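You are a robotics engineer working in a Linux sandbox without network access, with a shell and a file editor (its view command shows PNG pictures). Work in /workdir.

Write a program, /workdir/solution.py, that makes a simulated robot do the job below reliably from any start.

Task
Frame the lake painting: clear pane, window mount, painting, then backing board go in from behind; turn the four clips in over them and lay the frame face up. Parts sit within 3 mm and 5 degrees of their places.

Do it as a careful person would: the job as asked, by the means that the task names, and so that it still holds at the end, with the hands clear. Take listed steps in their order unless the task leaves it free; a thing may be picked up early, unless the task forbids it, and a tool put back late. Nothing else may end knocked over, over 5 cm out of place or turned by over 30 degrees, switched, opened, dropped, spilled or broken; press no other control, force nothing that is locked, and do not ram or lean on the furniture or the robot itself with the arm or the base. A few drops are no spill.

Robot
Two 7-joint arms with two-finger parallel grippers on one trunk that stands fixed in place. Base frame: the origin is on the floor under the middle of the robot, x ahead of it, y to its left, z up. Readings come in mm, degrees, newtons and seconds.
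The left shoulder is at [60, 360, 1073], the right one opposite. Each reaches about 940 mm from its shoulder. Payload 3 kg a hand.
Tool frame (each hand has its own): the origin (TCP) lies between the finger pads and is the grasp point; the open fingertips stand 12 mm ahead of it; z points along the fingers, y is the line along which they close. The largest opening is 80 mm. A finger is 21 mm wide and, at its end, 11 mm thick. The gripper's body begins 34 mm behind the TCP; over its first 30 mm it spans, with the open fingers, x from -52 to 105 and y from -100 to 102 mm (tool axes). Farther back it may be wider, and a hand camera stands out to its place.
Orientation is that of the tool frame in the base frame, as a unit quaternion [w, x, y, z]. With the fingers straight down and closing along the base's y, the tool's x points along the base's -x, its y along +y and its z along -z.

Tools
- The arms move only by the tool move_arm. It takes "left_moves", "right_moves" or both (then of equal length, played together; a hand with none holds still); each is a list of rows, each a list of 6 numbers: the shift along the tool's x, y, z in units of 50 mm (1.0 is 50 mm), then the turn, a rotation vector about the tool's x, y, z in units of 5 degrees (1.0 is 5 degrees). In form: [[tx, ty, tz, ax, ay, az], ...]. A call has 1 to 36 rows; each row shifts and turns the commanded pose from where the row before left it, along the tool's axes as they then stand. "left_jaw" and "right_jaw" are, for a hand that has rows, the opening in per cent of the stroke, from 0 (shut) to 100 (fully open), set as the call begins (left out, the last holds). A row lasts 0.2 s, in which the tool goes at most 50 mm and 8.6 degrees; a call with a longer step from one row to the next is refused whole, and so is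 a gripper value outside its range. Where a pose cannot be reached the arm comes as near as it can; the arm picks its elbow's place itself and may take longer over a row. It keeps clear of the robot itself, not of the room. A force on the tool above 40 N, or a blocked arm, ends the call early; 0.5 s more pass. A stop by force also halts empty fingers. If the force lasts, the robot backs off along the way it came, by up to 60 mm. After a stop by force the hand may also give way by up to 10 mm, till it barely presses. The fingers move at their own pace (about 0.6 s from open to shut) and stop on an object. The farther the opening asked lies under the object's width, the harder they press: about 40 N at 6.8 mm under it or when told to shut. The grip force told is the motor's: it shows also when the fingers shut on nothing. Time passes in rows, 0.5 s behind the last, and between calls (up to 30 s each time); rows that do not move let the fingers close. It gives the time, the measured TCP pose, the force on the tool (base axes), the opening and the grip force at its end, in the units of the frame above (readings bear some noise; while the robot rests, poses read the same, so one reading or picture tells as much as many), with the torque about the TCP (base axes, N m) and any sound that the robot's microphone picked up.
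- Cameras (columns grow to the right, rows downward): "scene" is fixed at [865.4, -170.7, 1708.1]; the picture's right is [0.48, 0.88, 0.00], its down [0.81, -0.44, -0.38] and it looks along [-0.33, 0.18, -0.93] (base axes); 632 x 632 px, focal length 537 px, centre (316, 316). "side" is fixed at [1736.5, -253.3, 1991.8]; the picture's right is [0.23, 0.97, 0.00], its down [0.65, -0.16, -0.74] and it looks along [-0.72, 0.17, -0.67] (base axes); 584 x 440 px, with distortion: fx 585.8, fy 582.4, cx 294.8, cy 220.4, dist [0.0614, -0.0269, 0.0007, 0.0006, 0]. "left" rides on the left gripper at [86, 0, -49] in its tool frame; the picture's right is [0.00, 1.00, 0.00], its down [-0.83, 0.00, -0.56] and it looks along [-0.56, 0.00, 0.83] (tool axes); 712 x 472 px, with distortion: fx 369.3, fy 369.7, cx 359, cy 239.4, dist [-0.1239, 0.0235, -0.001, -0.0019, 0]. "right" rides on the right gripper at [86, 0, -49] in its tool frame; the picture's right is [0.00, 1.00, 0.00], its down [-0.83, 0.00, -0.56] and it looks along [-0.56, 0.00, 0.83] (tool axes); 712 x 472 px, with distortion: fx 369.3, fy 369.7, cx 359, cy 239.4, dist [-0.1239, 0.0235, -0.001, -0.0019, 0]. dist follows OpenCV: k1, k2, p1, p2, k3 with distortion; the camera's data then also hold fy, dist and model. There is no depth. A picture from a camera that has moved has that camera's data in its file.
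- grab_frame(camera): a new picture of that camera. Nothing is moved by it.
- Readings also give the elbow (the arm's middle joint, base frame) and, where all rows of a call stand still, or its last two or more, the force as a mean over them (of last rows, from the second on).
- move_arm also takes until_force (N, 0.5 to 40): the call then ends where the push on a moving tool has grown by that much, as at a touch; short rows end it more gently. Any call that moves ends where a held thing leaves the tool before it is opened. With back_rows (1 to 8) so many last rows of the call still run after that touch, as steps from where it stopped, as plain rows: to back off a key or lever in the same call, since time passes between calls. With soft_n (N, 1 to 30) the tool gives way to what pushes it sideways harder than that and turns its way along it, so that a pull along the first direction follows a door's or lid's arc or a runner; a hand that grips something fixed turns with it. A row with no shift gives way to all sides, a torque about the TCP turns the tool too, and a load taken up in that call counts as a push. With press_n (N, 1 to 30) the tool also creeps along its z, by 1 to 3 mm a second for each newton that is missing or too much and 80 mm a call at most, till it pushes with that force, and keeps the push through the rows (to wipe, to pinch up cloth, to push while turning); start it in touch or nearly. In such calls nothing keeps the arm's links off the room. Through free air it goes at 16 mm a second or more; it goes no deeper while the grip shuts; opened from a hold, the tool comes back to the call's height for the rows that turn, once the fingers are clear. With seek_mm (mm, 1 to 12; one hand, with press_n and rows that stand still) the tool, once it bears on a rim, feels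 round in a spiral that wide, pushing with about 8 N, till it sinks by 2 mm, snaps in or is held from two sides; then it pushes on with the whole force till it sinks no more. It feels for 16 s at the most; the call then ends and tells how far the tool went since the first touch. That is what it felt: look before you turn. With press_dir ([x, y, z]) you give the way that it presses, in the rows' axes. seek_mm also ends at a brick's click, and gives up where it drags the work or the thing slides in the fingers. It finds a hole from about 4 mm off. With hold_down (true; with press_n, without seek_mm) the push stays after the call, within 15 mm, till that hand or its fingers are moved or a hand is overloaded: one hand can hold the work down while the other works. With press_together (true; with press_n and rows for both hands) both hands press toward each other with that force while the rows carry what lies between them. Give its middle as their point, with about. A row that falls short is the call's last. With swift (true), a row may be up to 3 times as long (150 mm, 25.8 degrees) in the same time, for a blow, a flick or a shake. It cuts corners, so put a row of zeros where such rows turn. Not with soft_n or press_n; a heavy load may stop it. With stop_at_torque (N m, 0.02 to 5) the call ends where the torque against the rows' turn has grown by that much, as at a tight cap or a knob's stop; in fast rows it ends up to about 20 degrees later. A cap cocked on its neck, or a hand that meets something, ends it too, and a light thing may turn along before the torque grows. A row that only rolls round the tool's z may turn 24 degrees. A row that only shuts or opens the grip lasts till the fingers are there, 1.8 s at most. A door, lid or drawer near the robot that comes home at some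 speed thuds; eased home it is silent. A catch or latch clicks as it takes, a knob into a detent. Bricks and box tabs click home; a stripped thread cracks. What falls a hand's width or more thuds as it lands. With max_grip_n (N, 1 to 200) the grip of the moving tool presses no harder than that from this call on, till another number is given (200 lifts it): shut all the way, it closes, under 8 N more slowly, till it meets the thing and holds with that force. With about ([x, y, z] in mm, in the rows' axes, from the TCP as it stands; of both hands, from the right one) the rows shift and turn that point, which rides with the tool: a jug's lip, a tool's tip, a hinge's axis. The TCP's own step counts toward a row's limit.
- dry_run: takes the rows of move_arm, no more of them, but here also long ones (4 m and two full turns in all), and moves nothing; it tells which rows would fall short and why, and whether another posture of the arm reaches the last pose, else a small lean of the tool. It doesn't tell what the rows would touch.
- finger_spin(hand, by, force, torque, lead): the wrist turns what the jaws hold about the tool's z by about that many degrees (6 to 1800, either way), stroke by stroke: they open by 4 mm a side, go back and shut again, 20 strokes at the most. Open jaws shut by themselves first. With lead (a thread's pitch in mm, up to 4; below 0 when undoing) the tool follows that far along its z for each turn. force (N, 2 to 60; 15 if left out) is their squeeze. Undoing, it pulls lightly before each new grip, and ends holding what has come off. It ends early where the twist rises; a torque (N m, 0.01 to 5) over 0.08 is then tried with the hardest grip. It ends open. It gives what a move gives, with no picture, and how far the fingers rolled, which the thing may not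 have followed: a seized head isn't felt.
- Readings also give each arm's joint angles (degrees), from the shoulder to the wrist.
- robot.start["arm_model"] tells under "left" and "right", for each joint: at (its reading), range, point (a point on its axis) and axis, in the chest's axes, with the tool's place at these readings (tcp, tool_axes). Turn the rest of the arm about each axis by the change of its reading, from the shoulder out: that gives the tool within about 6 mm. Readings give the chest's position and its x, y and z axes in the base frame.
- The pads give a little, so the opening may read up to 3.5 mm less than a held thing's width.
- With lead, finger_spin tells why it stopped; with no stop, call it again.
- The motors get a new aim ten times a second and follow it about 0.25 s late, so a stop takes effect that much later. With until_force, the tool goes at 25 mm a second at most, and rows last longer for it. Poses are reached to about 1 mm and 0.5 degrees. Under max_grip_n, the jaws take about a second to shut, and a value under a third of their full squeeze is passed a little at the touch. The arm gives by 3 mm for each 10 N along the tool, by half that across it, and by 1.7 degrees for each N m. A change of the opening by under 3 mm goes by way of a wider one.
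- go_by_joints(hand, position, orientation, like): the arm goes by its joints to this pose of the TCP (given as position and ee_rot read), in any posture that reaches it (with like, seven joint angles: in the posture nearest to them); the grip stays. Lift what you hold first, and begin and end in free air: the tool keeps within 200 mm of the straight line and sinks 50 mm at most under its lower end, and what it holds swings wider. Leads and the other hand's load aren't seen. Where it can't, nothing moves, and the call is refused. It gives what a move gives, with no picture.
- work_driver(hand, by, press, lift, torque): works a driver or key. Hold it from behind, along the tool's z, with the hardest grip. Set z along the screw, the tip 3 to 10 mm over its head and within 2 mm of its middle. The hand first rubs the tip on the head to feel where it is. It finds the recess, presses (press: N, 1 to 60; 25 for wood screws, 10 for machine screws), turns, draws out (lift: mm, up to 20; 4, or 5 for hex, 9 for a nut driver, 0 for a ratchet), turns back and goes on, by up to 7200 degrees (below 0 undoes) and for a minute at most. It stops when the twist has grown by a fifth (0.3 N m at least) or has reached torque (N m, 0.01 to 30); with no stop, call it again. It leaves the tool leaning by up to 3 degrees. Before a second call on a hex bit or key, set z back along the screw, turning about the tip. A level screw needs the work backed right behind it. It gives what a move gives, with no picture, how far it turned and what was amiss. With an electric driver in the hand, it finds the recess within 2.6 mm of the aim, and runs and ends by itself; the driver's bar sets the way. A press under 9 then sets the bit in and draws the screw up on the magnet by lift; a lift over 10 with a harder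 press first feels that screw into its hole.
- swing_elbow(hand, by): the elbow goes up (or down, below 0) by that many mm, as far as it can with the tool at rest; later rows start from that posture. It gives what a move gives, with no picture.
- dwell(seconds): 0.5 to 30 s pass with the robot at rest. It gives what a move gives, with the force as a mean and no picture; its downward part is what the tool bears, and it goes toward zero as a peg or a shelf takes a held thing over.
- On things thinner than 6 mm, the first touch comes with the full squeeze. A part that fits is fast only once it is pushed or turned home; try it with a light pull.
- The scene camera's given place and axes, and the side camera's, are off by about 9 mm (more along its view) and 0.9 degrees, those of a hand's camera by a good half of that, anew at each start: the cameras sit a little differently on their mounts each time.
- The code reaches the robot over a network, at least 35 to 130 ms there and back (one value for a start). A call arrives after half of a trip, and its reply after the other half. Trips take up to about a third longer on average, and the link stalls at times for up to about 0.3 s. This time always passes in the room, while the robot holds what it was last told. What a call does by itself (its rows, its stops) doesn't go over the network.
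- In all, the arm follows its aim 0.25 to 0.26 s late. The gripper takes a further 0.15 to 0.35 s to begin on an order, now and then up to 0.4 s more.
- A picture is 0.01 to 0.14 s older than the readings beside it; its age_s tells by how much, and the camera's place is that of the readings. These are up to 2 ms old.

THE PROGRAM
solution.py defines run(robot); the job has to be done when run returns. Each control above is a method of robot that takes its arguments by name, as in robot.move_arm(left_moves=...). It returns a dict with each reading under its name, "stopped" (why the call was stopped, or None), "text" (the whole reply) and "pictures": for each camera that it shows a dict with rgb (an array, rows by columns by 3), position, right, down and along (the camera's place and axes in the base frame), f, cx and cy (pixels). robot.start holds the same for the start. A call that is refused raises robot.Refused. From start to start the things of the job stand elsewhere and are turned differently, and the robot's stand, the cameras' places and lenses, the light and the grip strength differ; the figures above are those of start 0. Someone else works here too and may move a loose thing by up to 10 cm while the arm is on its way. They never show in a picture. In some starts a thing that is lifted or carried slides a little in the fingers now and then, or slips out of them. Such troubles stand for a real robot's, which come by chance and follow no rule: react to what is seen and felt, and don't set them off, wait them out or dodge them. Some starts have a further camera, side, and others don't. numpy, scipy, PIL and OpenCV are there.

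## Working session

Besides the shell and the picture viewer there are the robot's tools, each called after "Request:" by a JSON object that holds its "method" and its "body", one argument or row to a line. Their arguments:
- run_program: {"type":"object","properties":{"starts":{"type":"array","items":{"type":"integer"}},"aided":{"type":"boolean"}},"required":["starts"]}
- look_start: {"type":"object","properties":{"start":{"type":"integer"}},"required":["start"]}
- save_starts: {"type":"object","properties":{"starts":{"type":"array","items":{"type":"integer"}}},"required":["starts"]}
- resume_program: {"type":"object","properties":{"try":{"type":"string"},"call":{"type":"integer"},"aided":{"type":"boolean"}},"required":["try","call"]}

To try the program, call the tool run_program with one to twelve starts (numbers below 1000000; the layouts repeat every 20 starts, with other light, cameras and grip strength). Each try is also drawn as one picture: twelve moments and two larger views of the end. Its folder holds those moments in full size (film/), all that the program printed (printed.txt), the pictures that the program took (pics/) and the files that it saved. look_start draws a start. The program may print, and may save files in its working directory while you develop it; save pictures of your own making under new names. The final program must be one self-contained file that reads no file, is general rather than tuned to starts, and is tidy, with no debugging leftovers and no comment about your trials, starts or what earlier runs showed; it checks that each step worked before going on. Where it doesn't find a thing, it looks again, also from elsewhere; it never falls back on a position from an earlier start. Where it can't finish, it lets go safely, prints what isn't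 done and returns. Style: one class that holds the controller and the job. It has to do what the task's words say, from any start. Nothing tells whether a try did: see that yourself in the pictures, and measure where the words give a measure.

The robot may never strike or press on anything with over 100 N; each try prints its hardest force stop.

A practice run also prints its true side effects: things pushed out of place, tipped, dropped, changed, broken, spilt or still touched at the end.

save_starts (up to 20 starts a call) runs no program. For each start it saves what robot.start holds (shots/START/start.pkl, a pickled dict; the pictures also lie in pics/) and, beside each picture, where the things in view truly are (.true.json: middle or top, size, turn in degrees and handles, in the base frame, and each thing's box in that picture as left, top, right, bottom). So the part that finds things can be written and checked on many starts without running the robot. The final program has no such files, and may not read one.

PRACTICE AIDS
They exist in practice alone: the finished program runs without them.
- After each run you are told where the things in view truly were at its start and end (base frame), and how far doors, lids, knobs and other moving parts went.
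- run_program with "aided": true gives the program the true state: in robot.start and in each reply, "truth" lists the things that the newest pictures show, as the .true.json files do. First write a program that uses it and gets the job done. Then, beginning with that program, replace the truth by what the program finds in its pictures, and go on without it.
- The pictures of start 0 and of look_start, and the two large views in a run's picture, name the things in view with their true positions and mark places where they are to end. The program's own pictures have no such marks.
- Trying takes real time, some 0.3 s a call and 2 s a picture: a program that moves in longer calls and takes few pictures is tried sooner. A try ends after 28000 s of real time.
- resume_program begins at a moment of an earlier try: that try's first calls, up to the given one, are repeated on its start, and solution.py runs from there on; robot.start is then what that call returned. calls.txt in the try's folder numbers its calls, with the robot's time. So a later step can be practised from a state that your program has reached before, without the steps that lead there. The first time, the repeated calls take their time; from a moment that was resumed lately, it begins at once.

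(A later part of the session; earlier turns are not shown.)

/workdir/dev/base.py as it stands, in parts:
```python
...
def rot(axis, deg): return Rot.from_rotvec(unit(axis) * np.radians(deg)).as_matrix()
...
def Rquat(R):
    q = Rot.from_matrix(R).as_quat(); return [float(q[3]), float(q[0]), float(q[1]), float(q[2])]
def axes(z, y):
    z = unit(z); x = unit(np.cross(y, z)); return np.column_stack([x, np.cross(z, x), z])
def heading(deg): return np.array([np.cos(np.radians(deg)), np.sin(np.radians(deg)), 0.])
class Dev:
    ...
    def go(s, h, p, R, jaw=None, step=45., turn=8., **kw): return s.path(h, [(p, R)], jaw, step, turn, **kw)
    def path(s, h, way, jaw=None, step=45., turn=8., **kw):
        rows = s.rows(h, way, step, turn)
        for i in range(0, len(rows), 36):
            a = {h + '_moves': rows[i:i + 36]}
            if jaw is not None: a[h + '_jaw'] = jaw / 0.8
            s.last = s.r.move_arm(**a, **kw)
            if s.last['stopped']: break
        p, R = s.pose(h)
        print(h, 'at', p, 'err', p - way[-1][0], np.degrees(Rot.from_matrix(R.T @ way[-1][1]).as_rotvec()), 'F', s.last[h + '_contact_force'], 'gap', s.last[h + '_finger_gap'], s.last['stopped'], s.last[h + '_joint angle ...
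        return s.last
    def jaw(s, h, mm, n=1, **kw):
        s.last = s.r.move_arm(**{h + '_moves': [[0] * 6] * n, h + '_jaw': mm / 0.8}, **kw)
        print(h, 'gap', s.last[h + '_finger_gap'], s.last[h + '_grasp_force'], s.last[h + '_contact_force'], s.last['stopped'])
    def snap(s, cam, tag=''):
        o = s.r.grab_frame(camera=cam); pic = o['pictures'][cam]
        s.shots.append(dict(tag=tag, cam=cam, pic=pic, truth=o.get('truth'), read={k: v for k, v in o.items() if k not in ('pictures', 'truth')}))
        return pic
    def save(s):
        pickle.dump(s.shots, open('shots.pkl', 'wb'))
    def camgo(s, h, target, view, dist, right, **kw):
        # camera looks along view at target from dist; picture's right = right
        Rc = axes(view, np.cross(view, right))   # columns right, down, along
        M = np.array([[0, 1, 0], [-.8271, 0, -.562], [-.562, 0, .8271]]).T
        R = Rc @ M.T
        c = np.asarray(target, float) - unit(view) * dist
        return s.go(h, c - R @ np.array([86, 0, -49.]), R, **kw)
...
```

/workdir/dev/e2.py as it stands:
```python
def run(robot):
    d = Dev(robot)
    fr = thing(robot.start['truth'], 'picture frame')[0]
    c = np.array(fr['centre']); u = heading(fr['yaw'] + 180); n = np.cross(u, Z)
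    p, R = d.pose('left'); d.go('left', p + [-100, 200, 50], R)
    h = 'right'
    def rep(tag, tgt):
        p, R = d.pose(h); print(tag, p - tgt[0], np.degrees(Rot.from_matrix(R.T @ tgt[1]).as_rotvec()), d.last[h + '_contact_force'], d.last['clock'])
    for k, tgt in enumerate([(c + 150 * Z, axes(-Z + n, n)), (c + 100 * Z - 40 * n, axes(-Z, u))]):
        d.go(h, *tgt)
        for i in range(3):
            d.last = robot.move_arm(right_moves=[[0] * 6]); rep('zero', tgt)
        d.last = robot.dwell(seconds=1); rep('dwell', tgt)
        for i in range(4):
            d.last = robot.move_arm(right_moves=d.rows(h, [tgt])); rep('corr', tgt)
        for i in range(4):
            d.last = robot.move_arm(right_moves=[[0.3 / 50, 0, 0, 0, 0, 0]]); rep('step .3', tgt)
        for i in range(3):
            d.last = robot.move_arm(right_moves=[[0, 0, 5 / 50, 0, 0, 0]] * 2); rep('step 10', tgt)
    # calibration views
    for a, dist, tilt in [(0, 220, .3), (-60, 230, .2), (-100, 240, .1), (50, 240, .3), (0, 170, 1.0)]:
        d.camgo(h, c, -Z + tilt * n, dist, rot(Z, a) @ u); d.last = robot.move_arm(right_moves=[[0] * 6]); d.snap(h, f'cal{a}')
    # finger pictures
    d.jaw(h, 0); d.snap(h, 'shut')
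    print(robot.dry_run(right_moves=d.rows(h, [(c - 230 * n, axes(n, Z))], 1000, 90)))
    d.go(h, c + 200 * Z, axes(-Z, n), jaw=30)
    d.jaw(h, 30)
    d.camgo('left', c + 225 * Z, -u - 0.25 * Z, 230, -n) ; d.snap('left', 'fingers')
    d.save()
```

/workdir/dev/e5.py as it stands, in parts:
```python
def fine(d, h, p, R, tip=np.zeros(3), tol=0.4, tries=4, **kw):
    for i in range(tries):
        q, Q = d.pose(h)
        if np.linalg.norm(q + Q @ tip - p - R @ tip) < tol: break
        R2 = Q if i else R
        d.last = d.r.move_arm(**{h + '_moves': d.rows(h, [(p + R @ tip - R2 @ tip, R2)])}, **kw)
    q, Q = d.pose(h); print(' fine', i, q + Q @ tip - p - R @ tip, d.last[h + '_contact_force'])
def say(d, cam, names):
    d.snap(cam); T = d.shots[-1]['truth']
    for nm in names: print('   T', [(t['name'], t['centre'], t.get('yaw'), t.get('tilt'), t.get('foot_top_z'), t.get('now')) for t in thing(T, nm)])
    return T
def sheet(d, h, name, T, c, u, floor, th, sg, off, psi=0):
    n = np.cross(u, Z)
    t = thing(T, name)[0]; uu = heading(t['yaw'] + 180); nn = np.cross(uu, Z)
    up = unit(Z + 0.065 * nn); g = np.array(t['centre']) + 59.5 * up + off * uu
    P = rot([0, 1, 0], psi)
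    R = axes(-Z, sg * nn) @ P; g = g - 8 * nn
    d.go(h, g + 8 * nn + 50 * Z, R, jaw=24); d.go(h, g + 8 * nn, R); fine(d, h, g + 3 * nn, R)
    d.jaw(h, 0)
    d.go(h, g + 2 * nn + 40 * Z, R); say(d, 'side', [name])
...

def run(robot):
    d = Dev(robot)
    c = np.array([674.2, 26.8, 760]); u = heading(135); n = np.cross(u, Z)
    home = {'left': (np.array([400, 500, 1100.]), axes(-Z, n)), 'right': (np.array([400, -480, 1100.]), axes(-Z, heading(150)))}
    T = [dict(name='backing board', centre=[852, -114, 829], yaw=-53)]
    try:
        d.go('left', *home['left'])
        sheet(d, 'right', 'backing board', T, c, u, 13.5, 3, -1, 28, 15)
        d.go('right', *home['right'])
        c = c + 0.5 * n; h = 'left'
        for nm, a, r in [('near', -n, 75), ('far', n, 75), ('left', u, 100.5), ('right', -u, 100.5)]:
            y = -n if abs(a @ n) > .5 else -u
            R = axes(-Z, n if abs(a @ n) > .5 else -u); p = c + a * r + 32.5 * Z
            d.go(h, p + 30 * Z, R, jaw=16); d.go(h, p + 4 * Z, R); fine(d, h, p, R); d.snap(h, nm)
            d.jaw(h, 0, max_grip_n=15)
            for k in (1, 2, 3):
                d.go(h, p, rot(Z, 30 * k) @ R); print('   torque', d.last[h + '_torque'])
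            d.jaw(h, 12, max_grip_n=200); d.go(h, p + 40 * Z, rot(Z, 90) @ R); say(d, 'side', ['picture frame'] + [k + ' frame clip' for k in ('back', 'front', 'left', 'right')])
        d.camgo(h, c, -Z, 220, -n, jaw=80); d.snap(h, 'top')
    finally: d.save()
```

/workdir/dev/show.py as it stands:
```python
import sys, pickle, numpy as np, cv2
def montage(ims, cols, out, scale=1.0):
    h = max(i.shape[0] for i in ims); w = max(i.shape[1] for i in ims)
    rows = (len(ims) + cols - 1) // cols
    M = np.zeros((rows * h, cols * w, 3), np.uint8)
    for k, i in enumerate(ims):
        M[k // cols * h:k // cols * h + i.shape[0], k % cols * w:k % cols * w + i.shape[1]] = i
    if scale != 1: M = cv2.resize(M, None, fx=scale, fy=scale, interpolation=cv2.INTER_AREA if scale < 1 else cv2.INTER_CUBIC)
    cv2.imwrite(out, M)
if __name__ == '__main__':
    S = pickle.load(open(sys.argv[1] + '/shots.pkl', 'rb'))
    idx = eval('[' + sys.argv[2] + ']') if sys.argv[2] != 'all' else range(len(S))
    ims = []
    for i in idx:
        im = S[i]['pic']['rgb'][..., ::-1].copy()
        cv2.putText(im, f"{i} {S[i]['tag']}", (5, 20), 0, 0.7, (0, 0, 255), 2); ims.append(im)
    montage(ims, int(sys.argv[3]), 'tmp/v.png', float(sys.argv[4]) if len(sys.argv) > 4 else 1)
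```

```bash
cd /workdir; grep -e ' T ' -e 'torque' runs/006_start0/printed.txt | cut -c1-130 | head -16;  tail -2 runs/006_start0/calls.txt; python3 -c "
import pickle
S=pickle.load(open('runs/006_start0/shots.pkl','rb')); print([(i,s['tag']) for i,s in enumerate(S)])"; python3 dev/show.py runs/006_start0 5,13 2
```

```text
   T [('backing board', [849.0, -116.0, 870.0], -53.0, 90, [806.0, 934.0], None)]
   T [('backing board', [688.0, 40.0, 818.0], -45.0, 137, [774.0, 863.0], None)]
   T [('picture frame', [677.0, 28.0, 769.0], -44.0, 180, [760.0, 778.0], None)]
   T []
   T []
   T []
   T []
   T []
   T []
   torque [0.01, 0.15, 0.03]
   torque [0.03, 0.02, -0.01]
   torque [0.08, -0.07, -0.07]
   T []
   T []
   T []
   T []
177 215.0 s move_arm
178 215.1 s grab_frame
[(0, ''), (1, ''), (2, ''), (3, ''), (4, ''), (5, 'near'), (6, ''), (7, 'far'), (8, ''), (9, 'left'), (10, ''), (11, 'right'), (12, ''), (13, 'top')]
```

View /workdir/tmp/v.png

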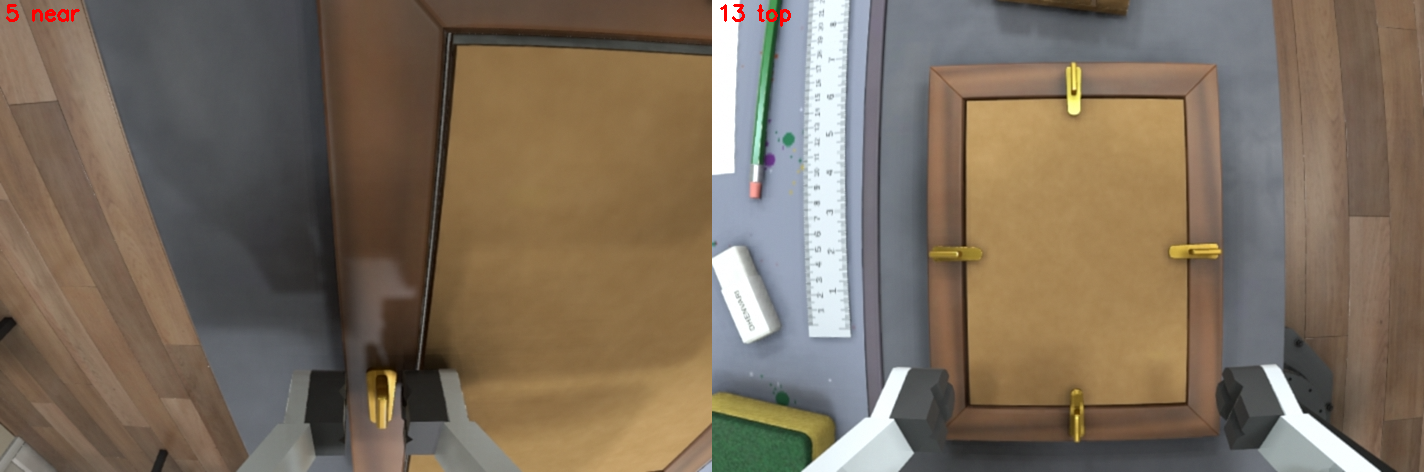

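```bash
cd /workdir
python3 - <<'EOF'
s=open('dev/e4.py').read()
s=s[:s.index('def sheet(')]
s+='''
def run(robot):
    d = Dev(robot)
    c = np.array([674.2, 27.8, 760]); u = heading(135); n = np.cross(u, Z)
    home = {'left': (np.array([400, 500, 1100.]), axes(-Z, n)), 'right': (np.array([400, -480, 1100.]), axes(-Z, heading(150)))}
    try:
        h = 'left'; R = axes(-Z, -u); p = c + 102 * n + 19 * Z
        d.go(h, p + 70 * Z, R, jaw=80); d.go(h, p, R); d.snap(h, 'push')
        d.go(h, p - 82.5 * n, R, step=8); say(d, 'side', ['picture frame'])
        d.go(h, p - 75 * n + 100 * Z, R); c = c - 76.5 * n
        d.camgo(h, c, -Z, 220, -n, jaw=80); d.snap(h, 'top'); d.go(h, *home[h])
        h = 'right'; R = axes(n, Z); off = -23; g = c - 75 * n + 9 * Z + off * u
        d.last = robot.go_by_joints(hand=h, position=list(g - 60 * n + 60 * Z), orientation=Rquat(R)); print(d.last['text'])
        d.go(h, g - 50 * n, R, jaw=50); fine(d, h, g - 30 * n, R); d.go(h, g, R, step=10); fine(d, h, g, R); d.snap(h, 'grip'); d.snap('side')
        d.jaw(h, 0); say(d, 'side', ['picture frame'])
        def pose(foot, deg, sg):
            z = np.cos(np.radians(deg)) * n - np.sin(np.radians(deg)) * Z
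            return foot - 160.5 * z + off * u, axes(z, sg * (Z * np.cos(np.radians(deg)) + n * np.sin(np.radians(deg))))
        foot = c + 85.5 * n + 9 * Z
        d.go(h, *pose(foot + 20 * Z, 0, 1), step=8); d.last = robot.dwell(seconds=1); print(d.last[h + '_contact_force'], d.last[h + '_torque']); say(d, 'side', ['picture frame'])
        d.path(h, [pose(foot + 20 * Z, a, 1) for a in range(5, 91, 5)]); say(d, 'side', ['picture frame'])
        p, R = pose(foot + 20 * Z, 90, 1); m = p - off * u
        d.path(h, [(m + rot(Z, -a) @ (off * u), rot(Z, -a) @ R) for a in range(6, 181, 6)]); say(d, 'side', ['picture frame'])
        off = -off; foot = foot + 60 * n
        d.go(h, *pose(foot + 15 * Z, 60, -1), turn=5); d.go(h, *pose(foot - 8 * Z, 60, -1), until_force=1.5); say(d, 'side', ['picture frame'])
        p, R = d.pose(h); z = R[:, 2]; down = -np.sin(np.radians(60)) * n - np.cos(np.radians(60)) * Z
        f = p + 158 * z + 17 * down; print('fin', f)
        d.jaw(h, 24); say(d, 'side', ['picture frame'])
        way = []
        for k in np.linspace(0, 1, 12):
            a = np.radians(58 + k * (1 - 58)); w = np.sin(a) * Z - np.cos(a) * n; nb = np.cos(a) * Z + np.sin(a) * n
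            edge = f + 168.5 * w + 8 * nb; gap = 24 if k == 0 else 64
            way.append((edge - gap / 2 * down - (-10 + 18 * k) * z, R))
        d.path(h, way[1:7], jaw=64, step=6); say(d, 'side', ['picture frame']); d.path(h, way[7:], step=6); say(d, 'side', ['picture frame'])
        p, R = way[-1]
        d.go(h, p - 12 * n + 2 * Z, R, step=2); say(d, 'side', ['picture frame'])
        d.go(h, p - 20 * n + 100 * Z, R)
        d.camgo(h, c + 60 * n, -Z + .2 * n, 260, u, jaw=80); say(d, h, ['picture frame'])
    finally: d.save()
'''
open('dev/e6.py','w').write(s)
EOF
cat dev/base.py dev/e6.py > solution.py
```

```text
(no output)
```

Request:
{"method": "resume_program", "body": {
  "try": "runs/006_start0",
  "call": 177,
  "aided": true
}}

```text
start 0: the program ran to its end; ended at 285 s after 46 calls; force stops 1, the hardest at 47 N; side effects: eraser was pushed out of place; picture: runs/007_start0/film.png
truly, at the start (base frame, mm): picture frame middle [673.0, 25.0, 769.0], turned -45.0 degrees; clear pane middle [491.0, 190.0, 829.0], turned -43.0 degrees; window mount middle [813.0, -158.0, 829.0], turned -44.0 degrees; lake painting middle [521.0, 223.0, 829.0], turned -43.0 degrees; backing board middle [843.0, -126.0, 829.0], turned -44.0 degrees; kitchen scale tare button middle [650.0, 289.0, 779.0], slid to -0.0 (shut 0.0, open 2.0); slotted block middle [503.0, 204.0, 771.0], turned -43.0 degrees; kitchen scale middle [672.0, 389.0, 769.0], turned -45.0 degrees; sponge middle [728.0, 271.0, 776.0]; left frame clip middle [599.0, 93.0, 782.0], turned to 0.0 degrees (shut 0.0, open 90.0); front frame clip middle [723.0, 81.0, 782.0], turned to 0.0 degrees (shut 0.0, open 90.0); back frame clip middle [623.0, -31.0, 782.0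], turned to 0.0 degrees (shut 0.0, open 90.0); eraser middle [810.0, 202.0, 766.0], turned -20.0 degrees; water mister trigger middle [807.0, 603.0, 940.0], turned to -0.0 degrees (shut 0.0, open 20.0); water mister middle [799.0, 573.0, 872.0], turned -105.0 degrees; right frame clip middle [747.0, -43.0, 782.0], turned to 0.0 degrees (shut 0.0, open 90.0)
truly, at the end (base frame, mm): picture frame middle [641.0, 181.0, 793.0], turned -134.0 degrees; backing board middle [642.0, 179.0, 799.0], turned -134.0 degrees; right frame clip middle [575.0, 111.0, 797.0], turned to 89.7 degrees (shut 0.0, open 90.0); back frame clip middle [591.0, 227.0, 817.0], turned to 90.0 degrees (shut 0.0, open 90.0); front frame clip middle [693.0, 131.0, 793.0], turned to 89.9 degrees (shut 0.0, open 90.0); slotted block middle [505.0, 206.0, 771.0], turned -43.0 degrees; left frame clip middle [709.0, 248.0, 814.0], turned to 90.0 degrees (shut 0.0, open 90.0); kitchen scale tare button middle [650.0, 289.0, 779.0], slid to -0.0 (shut 0.0, open 2.0); slotted block middle [832.0, -129.0, 771.0], turned -53.0 degrees; steel ruler middle [884.0, 92.0, 761.0], turned -55.0 degrees; sponge middle [728.0, 271.0, 778.0]; pencil middle [912.0, 91.0, 763.0], turned -52.0 degrees; eraser middle [828.0, 216.0, 766.0], turned -53.0 degrees; kitchen scale middle [672.0, 389.0, 769.0], turned -45.0 degrees; watercolour paper sheet middle [986.0, 138.0, 760.0]
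truly, parts that move: kitchen scale tare button slides from 0 (shut) to 2 (open) mm: -0 at the start, -0 to -0 on the way, -0 at the end; left frame clip turns from 0 (shut) to 90 (open) degrees: 0 at the start, 0 to 90 on the way, 90 at the end; front frame clip turns from 0 (shut) to 90 (open) degrees: 0 at the start, 0 to 89.9 on the way, 89.9 at the end; back frame clip turns from 0 (shut) to 90 (open) degrees: 0 at the start, 0 to 90 on the way, 90 at the end; water mister trigger turns from 0 (shut) to 20 (open) degrees: -0 at the start, -0 to -0 on the way, -0 at the end; right frame clip turns from 0 (shut) to 90 (open) degrees: 0 at the start, 0 to 89.7 on the way, 89.7 at the end
 F [-0.5, 0.4, -3.1] gap 17.9 None [-31.4, 58.5, 41.7, 128.0, 133.6, 62.7, -112.0] []
[0.5, -0.2, -3.6] [-0.25, 0.12, 0.0]
   T [('picture frame', [619.0, -27.0, 789.0], -45.0, 180, [780.0, 798.0], None)]
right at [696.5  16.7 950.3] err [-0.33 -1.2   0.8 ] [ 0.77  0.05 -0.54] F [0.4, -0.2, -2.8] gap 17.9 None [50.1, 44.3, -27.7, 75.7, 21.3, 64.3, 65.6] []
   T [('picture frame', [681.0, 34.0, 877.0], -45.0, 91, [791.0, 963.0], None)]
right at [671.1  12.9 949.2] err [  6.8  -37.53  -0.3 ] [  0.38   0.56 106.59] F [-0.4, -0.4, -3.2] gap 17.9 None [78.5, 83.6, -94.0, 77.8, 84.2, 95.7, 118.6] []
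   T [('picture frame', [682.0, 33.0, 876.0], -118.0, 90, [789.0, 963.0], None)]
right at [669.9  13.8 949.2] err [ 19.92 -22.31  26.2 ] [ 21.21  28.25 103.22] F [-0.4, -0.1, -3.6] gap 17.9 None [78.3, 88.1, -98.8, 78.1, 89.5, 99.4, 118.9] []
right at [670.   13.8 949.3] err [ 20.02 -22.31  49.3 ] [ 21.21  28.25 103.22] F [1.1, -0.5, -2.8] gap 17.9 None [78.3, 88.0, -98.8, 78.1, 89.5, 99.4, 118.9] []
   T [('picture frame', [681.0, 33.0, 876.0], -119.0, 90, [789.0, 963.0], None)]
fin [658.39   2.31 782.81]
right gap 23.8 0.0 [-0.1, 0.8, -0.2] None
   T [('picture frame', [681.0, 33.0, 845.0], -119.0, 90, [760.0, 931.0], None)]
right at [594.7 -64.6 911.7] err [20.4  17.18 29.68] [ 0.06 -0.1  -0.  ] F [0.1, 0.3, 0.5] gap 63.6 None [94.6, 82.9, -91.3, 107.1, 82.4, 89.4, 106.4] []
   T [('picture frame', [683.0, 31.0, 846.0], -119.0, 89, [760.0, 931.0], None)]
right at [577.6 -83.4 892. ] err [18.58 13.67 74.25] [ 2.46 -2.81 -0.01] F [1.1, -0.2, -0.4] gap 63.6 stopped in row 9 (right hand): the force on the tool passed its limit at 47 N (the readings are from after the stop); the commanded pose is now the measured one [89.0, 41.4, -64.0, 118.5, 50.2, 49.1, 115.1] []
   T [('picture frame', [676.0, 27.0, 846.0], -119.0, 91, [760.0, 931.0], None)]
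right at [ 549.1 -104.3  822.3] err [-1.43  1.25  2.55] [-0.27  0.24 -0.16] F [0.0, -0.2, 0.5] gap 63.6 None [85.1, 45.0, -57.3, 121.7, 55.2, 46.7, 111.1] []
   T [('picture frame', [678.0, 31.0, 845.0], -119.0, 90, [760.0, 931.0], None)]
right at [ 544.4 -111.9  915.9] err [-0.47 -0.69 -1.85] [-0.25 -0.02  0.1 ] F [0.7, 1.0, -0.9] gap 63.6 None [96.9, 38.2, -73.0, 124.4, 46.9, 54.2, 114.5] []
right at [668.1  16.1 936.7] err [-0.93 -6.53  0.33] [ 1.05 -0.22 -3.55] F [7.1, -4.4, -1.2] gap 79.6 None [40.5, 70.1, -28.4, 26.7, 20.9, 108.5, -13.8] []
   T [('picture frame', [641.0, 181.0, 793.0], -134.0, 169, [759.0, 826.0], None)]
```

```bash
cd /workdir; cut -c1-190 runs/007_start0/printed.txt | grep -v -e '^left_' -e '^chest' -e '^right_[ptfgec]' | head -60
```

```text
left at [744.9 102.  848.4] err [-1.42  2.08 -0.6 ] [-0.22  0.53  0.54] F [-0.3, 0.9, -0.7] gap 79.9 None [1.1, 51.8, 26.6, 78.4, -24.7, 56.0, -101.7] []
left at [747.5  99.9 778.7] err [ 1.18 -0.02 -0.3 ] [ 0.09 -0.21 -0.23] F [0.4, -0.3, -0.1] gap 79.9 None [3.1, 59.0, 24.1, 75.8, -27.0, 50.7, -101.2] []
left at [687.6  40.2 777.6] err [-0.39 -1.39 -1.4 ] [ 0.09 -0.21 -0.23] F [-0.6, 0.3, 0.4] gap 79.9 None [6.8, 53.9, 24.6, 86.2, -28.2, 45.9, -92.9] []
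   T [('picture frame', [619.0, -27.0, 769.0], -45.0, 180, [760.0, 778.0], None)]
left at [693.7  47.8 878.9] err [ 0.41  0.91 -0.1 ] [0.19 0.45 0.28] F [-0.6, 0.8, 0.8] gap 79.9 None [3.4, 44.3, 28.5, 87.6, -23.8, 54.2, -95.6] []
left at [589.    5.6 892.1] err [-0.28  1.07  0.96] [-0.16  0.03 -0.08] F [-0.3, 0.7, 1.0] gap 79.9 None [-2.3, 31.1, 27.6, 121.0, -69.5, -0.9, -137.3] []
left at [540.1 136.7 947.7] err [ 140.1 -363.3 -152.3] [-38.97   0.34 126.29] F [-0.1, 0.3, -0.1] gap 79.9 None [-69.7, 81.0, 88.9, 137.0, -82.9, 51.5, -208.8] []
clock: 233.4
right_joint angles: [-40.9, 48.8, 44.8, 140.9, 131.9, 65.1, -110.9]
right at [ 547.1 -130.9  768.9] err [-0.88  0.05 -0.1 ] [-0.09  0.   -0.22] F [-0.1, -0.3, 0.8] gap 50.3 None [-35.0, 58.6, 38.0, 133.6, 128.7, 67.0, -113.1] []
 fine 3 [-0.12  0.1  -0.4 ] [0.0, 0.2, -0.2]
right at [582.5 -95.5 769.4] err [-0.84  0.09  0.4 ] [ 0.05 -0.1   0.33] F [0.1, 0.5, 0.3] gap 50.3 None [-30.3, 61.5, 40.0, 126.2, 132.0, 63.7, -113.1] []
 fine 3 [0.46 0.59 0.6 ] [-0.9, -0.3, -0.3]
right gap 17.9 40.2 [-0.2, -0.2, 0.6] None
   T [('picture frame', [619.0, -27.0, 769.0], -45.0, 180, [760.0, 778.0], None)]
right at [583.9 -95.  789.4] err [0.56 0.59 0.4 ] [ 0.01  0.05 -0.18] F [-0.5, 0.4, -3.1] gap 17.9 None [-31.4, 58.5, 41.7, 128.0, 133.6, 62.7, -112.0] []
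[0.5, -0.2, -3.6] [-0.25, 0.12, 0.0]
   T [('picture frame', [619.0, -27.0, 789.0], -45.0, 180, [780.0, 798.0], None)]
right at [696.5  16.7 950.3] err [-0.33 -1.2   0.8 ] [ 0.77  0.05 -0.54] F [0.4, -0.2, -2.8] gap 17.9 None [50.1, 44.3, -27.7, 75.7, 21.3, 64.3, 65.6] []
   T [('picture frame', [681.0, 34.0, 877.0], -45.0, 91, [791.0, 963.0], None)]
right at [671.1  12.9 949.2] err [  6.8  -37.53  -0.3 ] [  0.38   0.56 106.59] F [-0.4, -0.4, -3.2] gap 17.9 None [78.5, 83.6, -94.0, 77.8, 84.2, 95.7, 118.6] []
   T [('picture frame', [682.0, 33.0, 876.0], -118.0, 90, [789.0, 963.0], None)]
right at [669.9  13.8 949.2] err [ 19.92 -22.31  26.2 ] [ 21.21  28.25 103.22] F [-0.4, -0.1, -3.6] gap 17.9 None [78.3, 88.1, -98.8, 78.1, 89.5, 99.4, 118.9] []
right at [670.   13.8 949.3] err [ 20.02 -22.31  49.3 ] [ 21.21  28.25 103.22] F [1.1, -0.5, -2.8] gap 17.9 None [78.3, 88.0, -98.8, 78.1, 89.5, 99.4, 118.9] []
   T [('picture frame', [681.0, 33.0, 876.0], -119.0, 90, [789.0, 963.0], None)]
fin [658.39   2.31 782.81]
right gap 23.8 0.0 [-0.1, 0.8, -0.2] None
   T [('picture frame', [681.0, 33.0, 845.0], -119.0, 90, [760.0, 931.0], None)]
right at [594.7 -64.6 911.7] err [20.4  17.18 29.68] [ 0.06 -0.1  -0.  ] F [0.1, 0.3, 0.5] gap 63.6 None [94.6, 82.9, -91.3, 107.1, 82.4, 89.4, 106.4] []
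   T [('picture frame', [683.0, 31.0, 846.0], -119.0, 89, [760.0, 931.0], None)]
right at [577.6 -83.4 892. ] err [18.58 13.67 74.25] [ 2.46 -2.81 -0.01] F [1.1, -0.2, -0.4] gap 63.6 stopped in row 9 (right hand): the force on the tool passed its limit at 47 N (the readi
   T [('picture frame', [676.0, 27.0, 846.0], -119.0, 91, [760.0, 931.0], None)]
right at [ 549.1 -104.3  822.3] err [-1.43  1.25  2.55] [-0.27  0.24 -0.16] F [0.0, -0.2, 0.5] gap 63.6 None [85.1, 45.0, -57.3, 121.7, 55.2, 46.7, 111.1] []
   T [('picture frame', [678.0, 31.0, 845.0], -119.0, 90, [760.0, 931.0], None)]
right at [ 544.4 -111.9  915.9] err [-0.47 -0.69 -1.85] [-0.25 -0.02  0.1 ] F [0.7, 1.0, -0.9] gap 63.6 None [96.9, 38.2, -73.0, 124.4, 46.9, 54.2, 114.5] []
right at [668.1  16.1 936.7] err [-0.93 -6.53  0.33] [ 1.05 -0.22 -3.55] F [7.1, -4.4, -1.2] gap 79.6 None [40.5, 70.1, -28.4, 26.7, 20.9, 108.5, -13.8] []
   T [('picture frame', [641.0, 181.0, 793.0], -134.0, 169, [759.0, 826.0], None)]
```

```bash
cd /workdir; sed -n '178,205p' runs/007_start0/calls.txt | tr '\n' ';'; python3 - <<'EOF'
s=open('dev/e6.py').read()
a=s.index("        h = 'left'; R = axes(-Z, -u)"); b=s.index("        def pose(foot")
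s=s[:a]+"        c = c - 76.5 * n; h = 'right'; off = -23\n"+s[b:]
a=s.index("        d.go(h, *pose(foot + 20 * Z, 0, 1)"); b=s.index("        p, R = pose(foot + 20 * Z, 90, 1)")
s=s[:a]+s[b:]
s=s.replace("rot(Z, -a)","rot(Z, a)")
open('dev/e7.py','w').write(s)
EOF
sed -i "s/, s.last\[h + '_joint angles'\], list(s.last\['pictures'\]))/, np.round(s.last[h + '_joint angles']).astype(int))/" dev/base.py
cat dev/base.py dev/e7.py > solution.py
```

```text
178 219.2 s move_arm;179 220.2 s move_arm;180 220.3 s grab_frame;181 223.1 s move_arm;182 223.1 s grab_frame;183 224.5 s move_arm;184 227.4 s move_arm;185 227.5 s grab_frame;186 229.8 s move_arm;187 233.4 s go_by_joints;188 234.9 s move_arm;189 235.7 s move_arm;190 236.4 s move_arm;191 237.2 s move_arm;192 238.0 s move_arm;193 239.4 s move_arm;194 240.1 s move_arm;195 241.1 s move_arm;196 241.8 s move_arm;197 242.6 s move_arm;198 242.7 s grab_frame;199 242.7 s grab_frame;200 244.4 s move_arm;201 244.5 s grab_frame;202 245.7 s move_arm;203 247.3 s dwell;204 247.3 s grab_frame;205 253.2 s move_arm;
```

Request:
{"method": "resume_program", "body": {
  "try": "runs/007_start0",
  "call": 205,
  "aided": true
}}

```text
start 0: the program ran to its end; ended at 280 s after 16 calls; force stops 0; side effects: none; picture: runs/008_start0/film.png
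truly, at the start (base frame, mm): picture frame middle [673.0, 25.0, 769.0], turned -45.0 degrees; clear pane middle [491.0, 190.0, 829.0], turned -43.0 degrees; window mount middle [813.0, -158.0, 829.0], turned -44.0 degrees; lake painting middle [521.0, 223.0, 829.0], turned -43.0 degrees; backing board middle [843.0, -126.0, 829.0], turned -44.0 degrees; kitchen scale tare button middle [650.0, 289.0, 779.0], slid to -0.0 (shut 0.0, open 2.0); slotted block middle [503.0, 204.0, 771.0], turned -43.0 degrees; kitchen scale middle [672.0, 389.0, 769.0], turned -45.0 degrees; sponge middle [728.0, 271.0, 776.0]; left frame clip middle [599.0, 93.0, 782.0], turned to 0.0 degrees (shut 0.0, open 90.0); front frame clip middle [723.0, 81.0, 782.0], turned to 0.0 degrees (shut 0.0, open 90.0); back frame clip middle [623.0, -31.0, 782.0], turned to 0.0 degrees (shut 0.0, open 90.0); eraser middle [810.0, 202.0, 766.0], turned -20.0 degrees; water mister trigger middle [807.0, 603.0, 940.0], turned to -0.0 degrees (shut 0.0, open 20.0); water mister middle [799.0, 573.0, 872.0], turned -105.0 degrees; right frame clip middle [747.0, -43.0, 782.0], turned to 0.0 degrees (shut 0.0, open 90.0)
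truly, at the end (base frame, mm): picture frame middle [666.0, 26.0, 779.0], turned 132.0 degrees; clear pane middle [666.0, 26.0, 778.0], turned 132.0 degrees; window mount middle [668.0, 26.0, 776.0], turned 132.0 degrees; lake painting middle [668.0, 26.0, 774.0], turned 132.0 degrees; backing board middle [667.0, 27.0, 771.0], turned 132.0 degrees; back frame clip middle [614.0, -21.0, 766.0], turned to 89.9 degrees (shut 0.0, open 90.0); front frame clip middle [719.0, 74.0, 766.0], turned to 89.9 degrees (shut 0.0, open 90.0); slotted block middle [505.0, 205.0, 771.0], turned -43.0 degrees; right frame clip middle [602.0, 98.0, 766.0], turned to 89.8 degrees (shut 0.0, open 90.0); kitchen scale tare button middle [650.0, 289.0, 779.0], slid to -0.0 (shut 0.0, open 2.0); steel ruler middle [863.0, 71.0, 761.0], turned -43.0 degrees; slotted block middle [832.0, -129.0, 771.0], turned -53.0 degrees; eraser middle [810.0, 202.0, 766.0], turned -20.0 degrees; sponge middle [728.0, 271.0, 776.0]; pencil middle [909.0, 88.0, 763.0], turned -48.0 degrees; kitchen scale middle [672.0, 389.0, 769.0], turned -45.0 degrees
truly, parts that move: kitchen scale tare button slides from 0 (shut) to 2 (open) mm: -0 at the start, -0 to -0 on the way, -0 at the end; left frame clip turns from 0 (shut) to 90 (open) degrees: 0 at the start, 0 to 89.9 on the way, 89.9 at the end; front frame clip turns from 0 (shut) to 90 (open) degrees: 0 at the start, 0 to 89.9 on the way, 89.9 at the end; back frame clip turns from 0 (shut) to 90 (open) degrees: 0 at the start, 0 to 90 on the way, 89.9 at the end; water mister trigger turns from 0 (shut) to 20 (open) degrees: -0 at the start, -0 to -0 on the way, -0 at the end; right frame clip turns from 0 (shut) to 90 (open) degrees: 0 at the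 start, 0 to 89.8 on the way, 89.8 at the end
right at [665.   50.5 949.8] err [0.7  0.07 0.3 ] [ 0.87  0.01 -0.28] F [-0.1, 0.6, -3.7] gap 17.6 None [ 32  40   4  77  -3  64 -99]
   T [('picture frame', [680.0, 33.0, 876.0], 135.0, 91, [790.0, 962.0], None)]
right at [650.4  35.8 923.4] err [ 0.42 -0.31  0.4 ] [0.32 0.21 0.31] F [0.4, -0.3, -2.5] gap 17.5 None [  24   30   11  111    7   10 -110]
right at [649.8  36.8 903.5] err [-0.18  0.69  3.5 ] [-0.25  0.28  0.13] F [0.4, 0.1, -2.3] gap 17.5 stopped in row 1 (right hand): the force on the tool changed by as much as was asked; the commanded pose now lies on the row's line, as far along as the tool got [  23   32   12  111    7    8 -110]
   T [('picture frame', [692.0, 47.0, 840.0], 135.0, 60, [761.0, 918.0], None)]
fin [695.13  83.22 758.52]
right gap 23.8 0.0 [-0.8, -0.7, -0.6] None
   T [('picture frame', [691.0, 46.0, 839.0], 135.0, 59, [760.0, 918.0], None)]
right at [610.6  -1.5 856.6] err [-0.5  -0.7  -1.15] [-0.17 -0.07 -0.03] F [1.1, -0.8, 0.2] gap 63.7 None [  18   32   16  122    7   -3 -113]
   T [('picture frame', [667.0, 27.0, 783.0], 133.0, 2, [769.0, 798.0], None)]
right at [593.3 -19.1 793.5] err [ 0.43 -0.01  1.13] [-0.07 -0.11 -0.01] F [0.7, 0.1, -0.3] gap 63.7 None [  16   39   17  124    4  -11 -114]
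   T [('picture frame', [666.0, 26.0, 779.0], 132.0, 0, [770.0, 788.0], None)]
right at [583.2 -27.2 793.9] err [-1.19  0.37 -0.47] [-0.07 -0.11 -0.01] F [-0.3, 0.0, -0.3] gap 63.7 None [  14   38   18  127    4  -13 -114]
   T [('picture frame', [666.0, 26.0, 779.0], 132.0, 0, [770.0, 788.0], None)]
right at [580.8 -33.7 891.8] err [ 2.07 -0.47 -0.57] [ 0.09 -0.08 -0.13] F [0.4, -0.4, -0.7] gap 63.7 None [   8   23   23  132    3   -3 -111]
right at [671.2  19.4 937.3] err [ 2.17 -3.23  0.93] [0.43 0.88 0.38] F [2.1, -7.3, 0.5] gap 79.6 None [ 28  68  16  29 -18 106  -9]
   T [('picture frame', [666.0, 26.0, 779.0], 132.0, 0, [770.0, 788.0], None)]
```

```bash
cd /workdir; python3 dev/show.py runs/008_start0 2,4,5,7 2 0.9
```

```text
Traceback (most recent call last):
  File "/workdir/dev/show.py", line 15, in <module>
    im = S[i]['pic']['rgb'][..., ::-1].copy()
         ~^^^
IndexError: list index out of range
```

View /workdir/tmp/v.png

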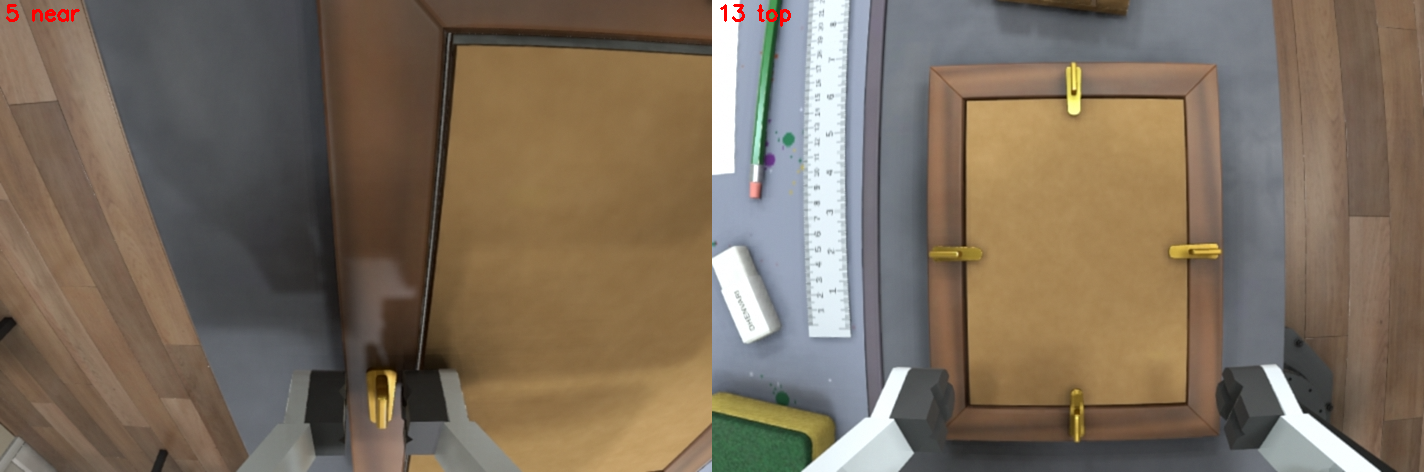

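```bash
cd /workdir; cat > tmp/z.py <<'EOF'
import pickle, cv2, sys
sys.path.insert(0,'dev'); from show import montage
S=pickle.load(open('runs/008_start0/shots.pkl','rb'))
def crop(i,x,y,w=150,h=150,k=3):
    return cv2.resize(S[i]['pic']['rgb'][y:y+h,x:x+w,::-1],None,fx=k,fy=k,interpolation=cv2.INTER_CUBIC)
montage([crop(2,230,190),crop(3,230,190),cv2.resize(S[6]['pic']['rgb'][:,130:600,::-1],(450,450))],3,'tmp/v.png')
EOF
python3 tmp/z.py; tail -17 runs/008_start0/calls.txt | tr '\n' ';'
```

```text
205 253.0 s move_arm;206 259.6 s move_arm;207 259.7 s grab_frame;208 261.8 s move_arm;209 263.5 s move_arm;210 263.6 s grab_frame;211 264.8 s move_arm;212 264.9 s grab_frame;213 268.6 s move_arm;214 268.7 s grab_frame;215 272.3 s move_arm;216 272.4 s grab_frame;217 274.4 s move_arm;218 274.4 s grab_frame;219 275.6 s move_arm;220 280.2 s move_arm;221 280.2 s grab_frame;
```

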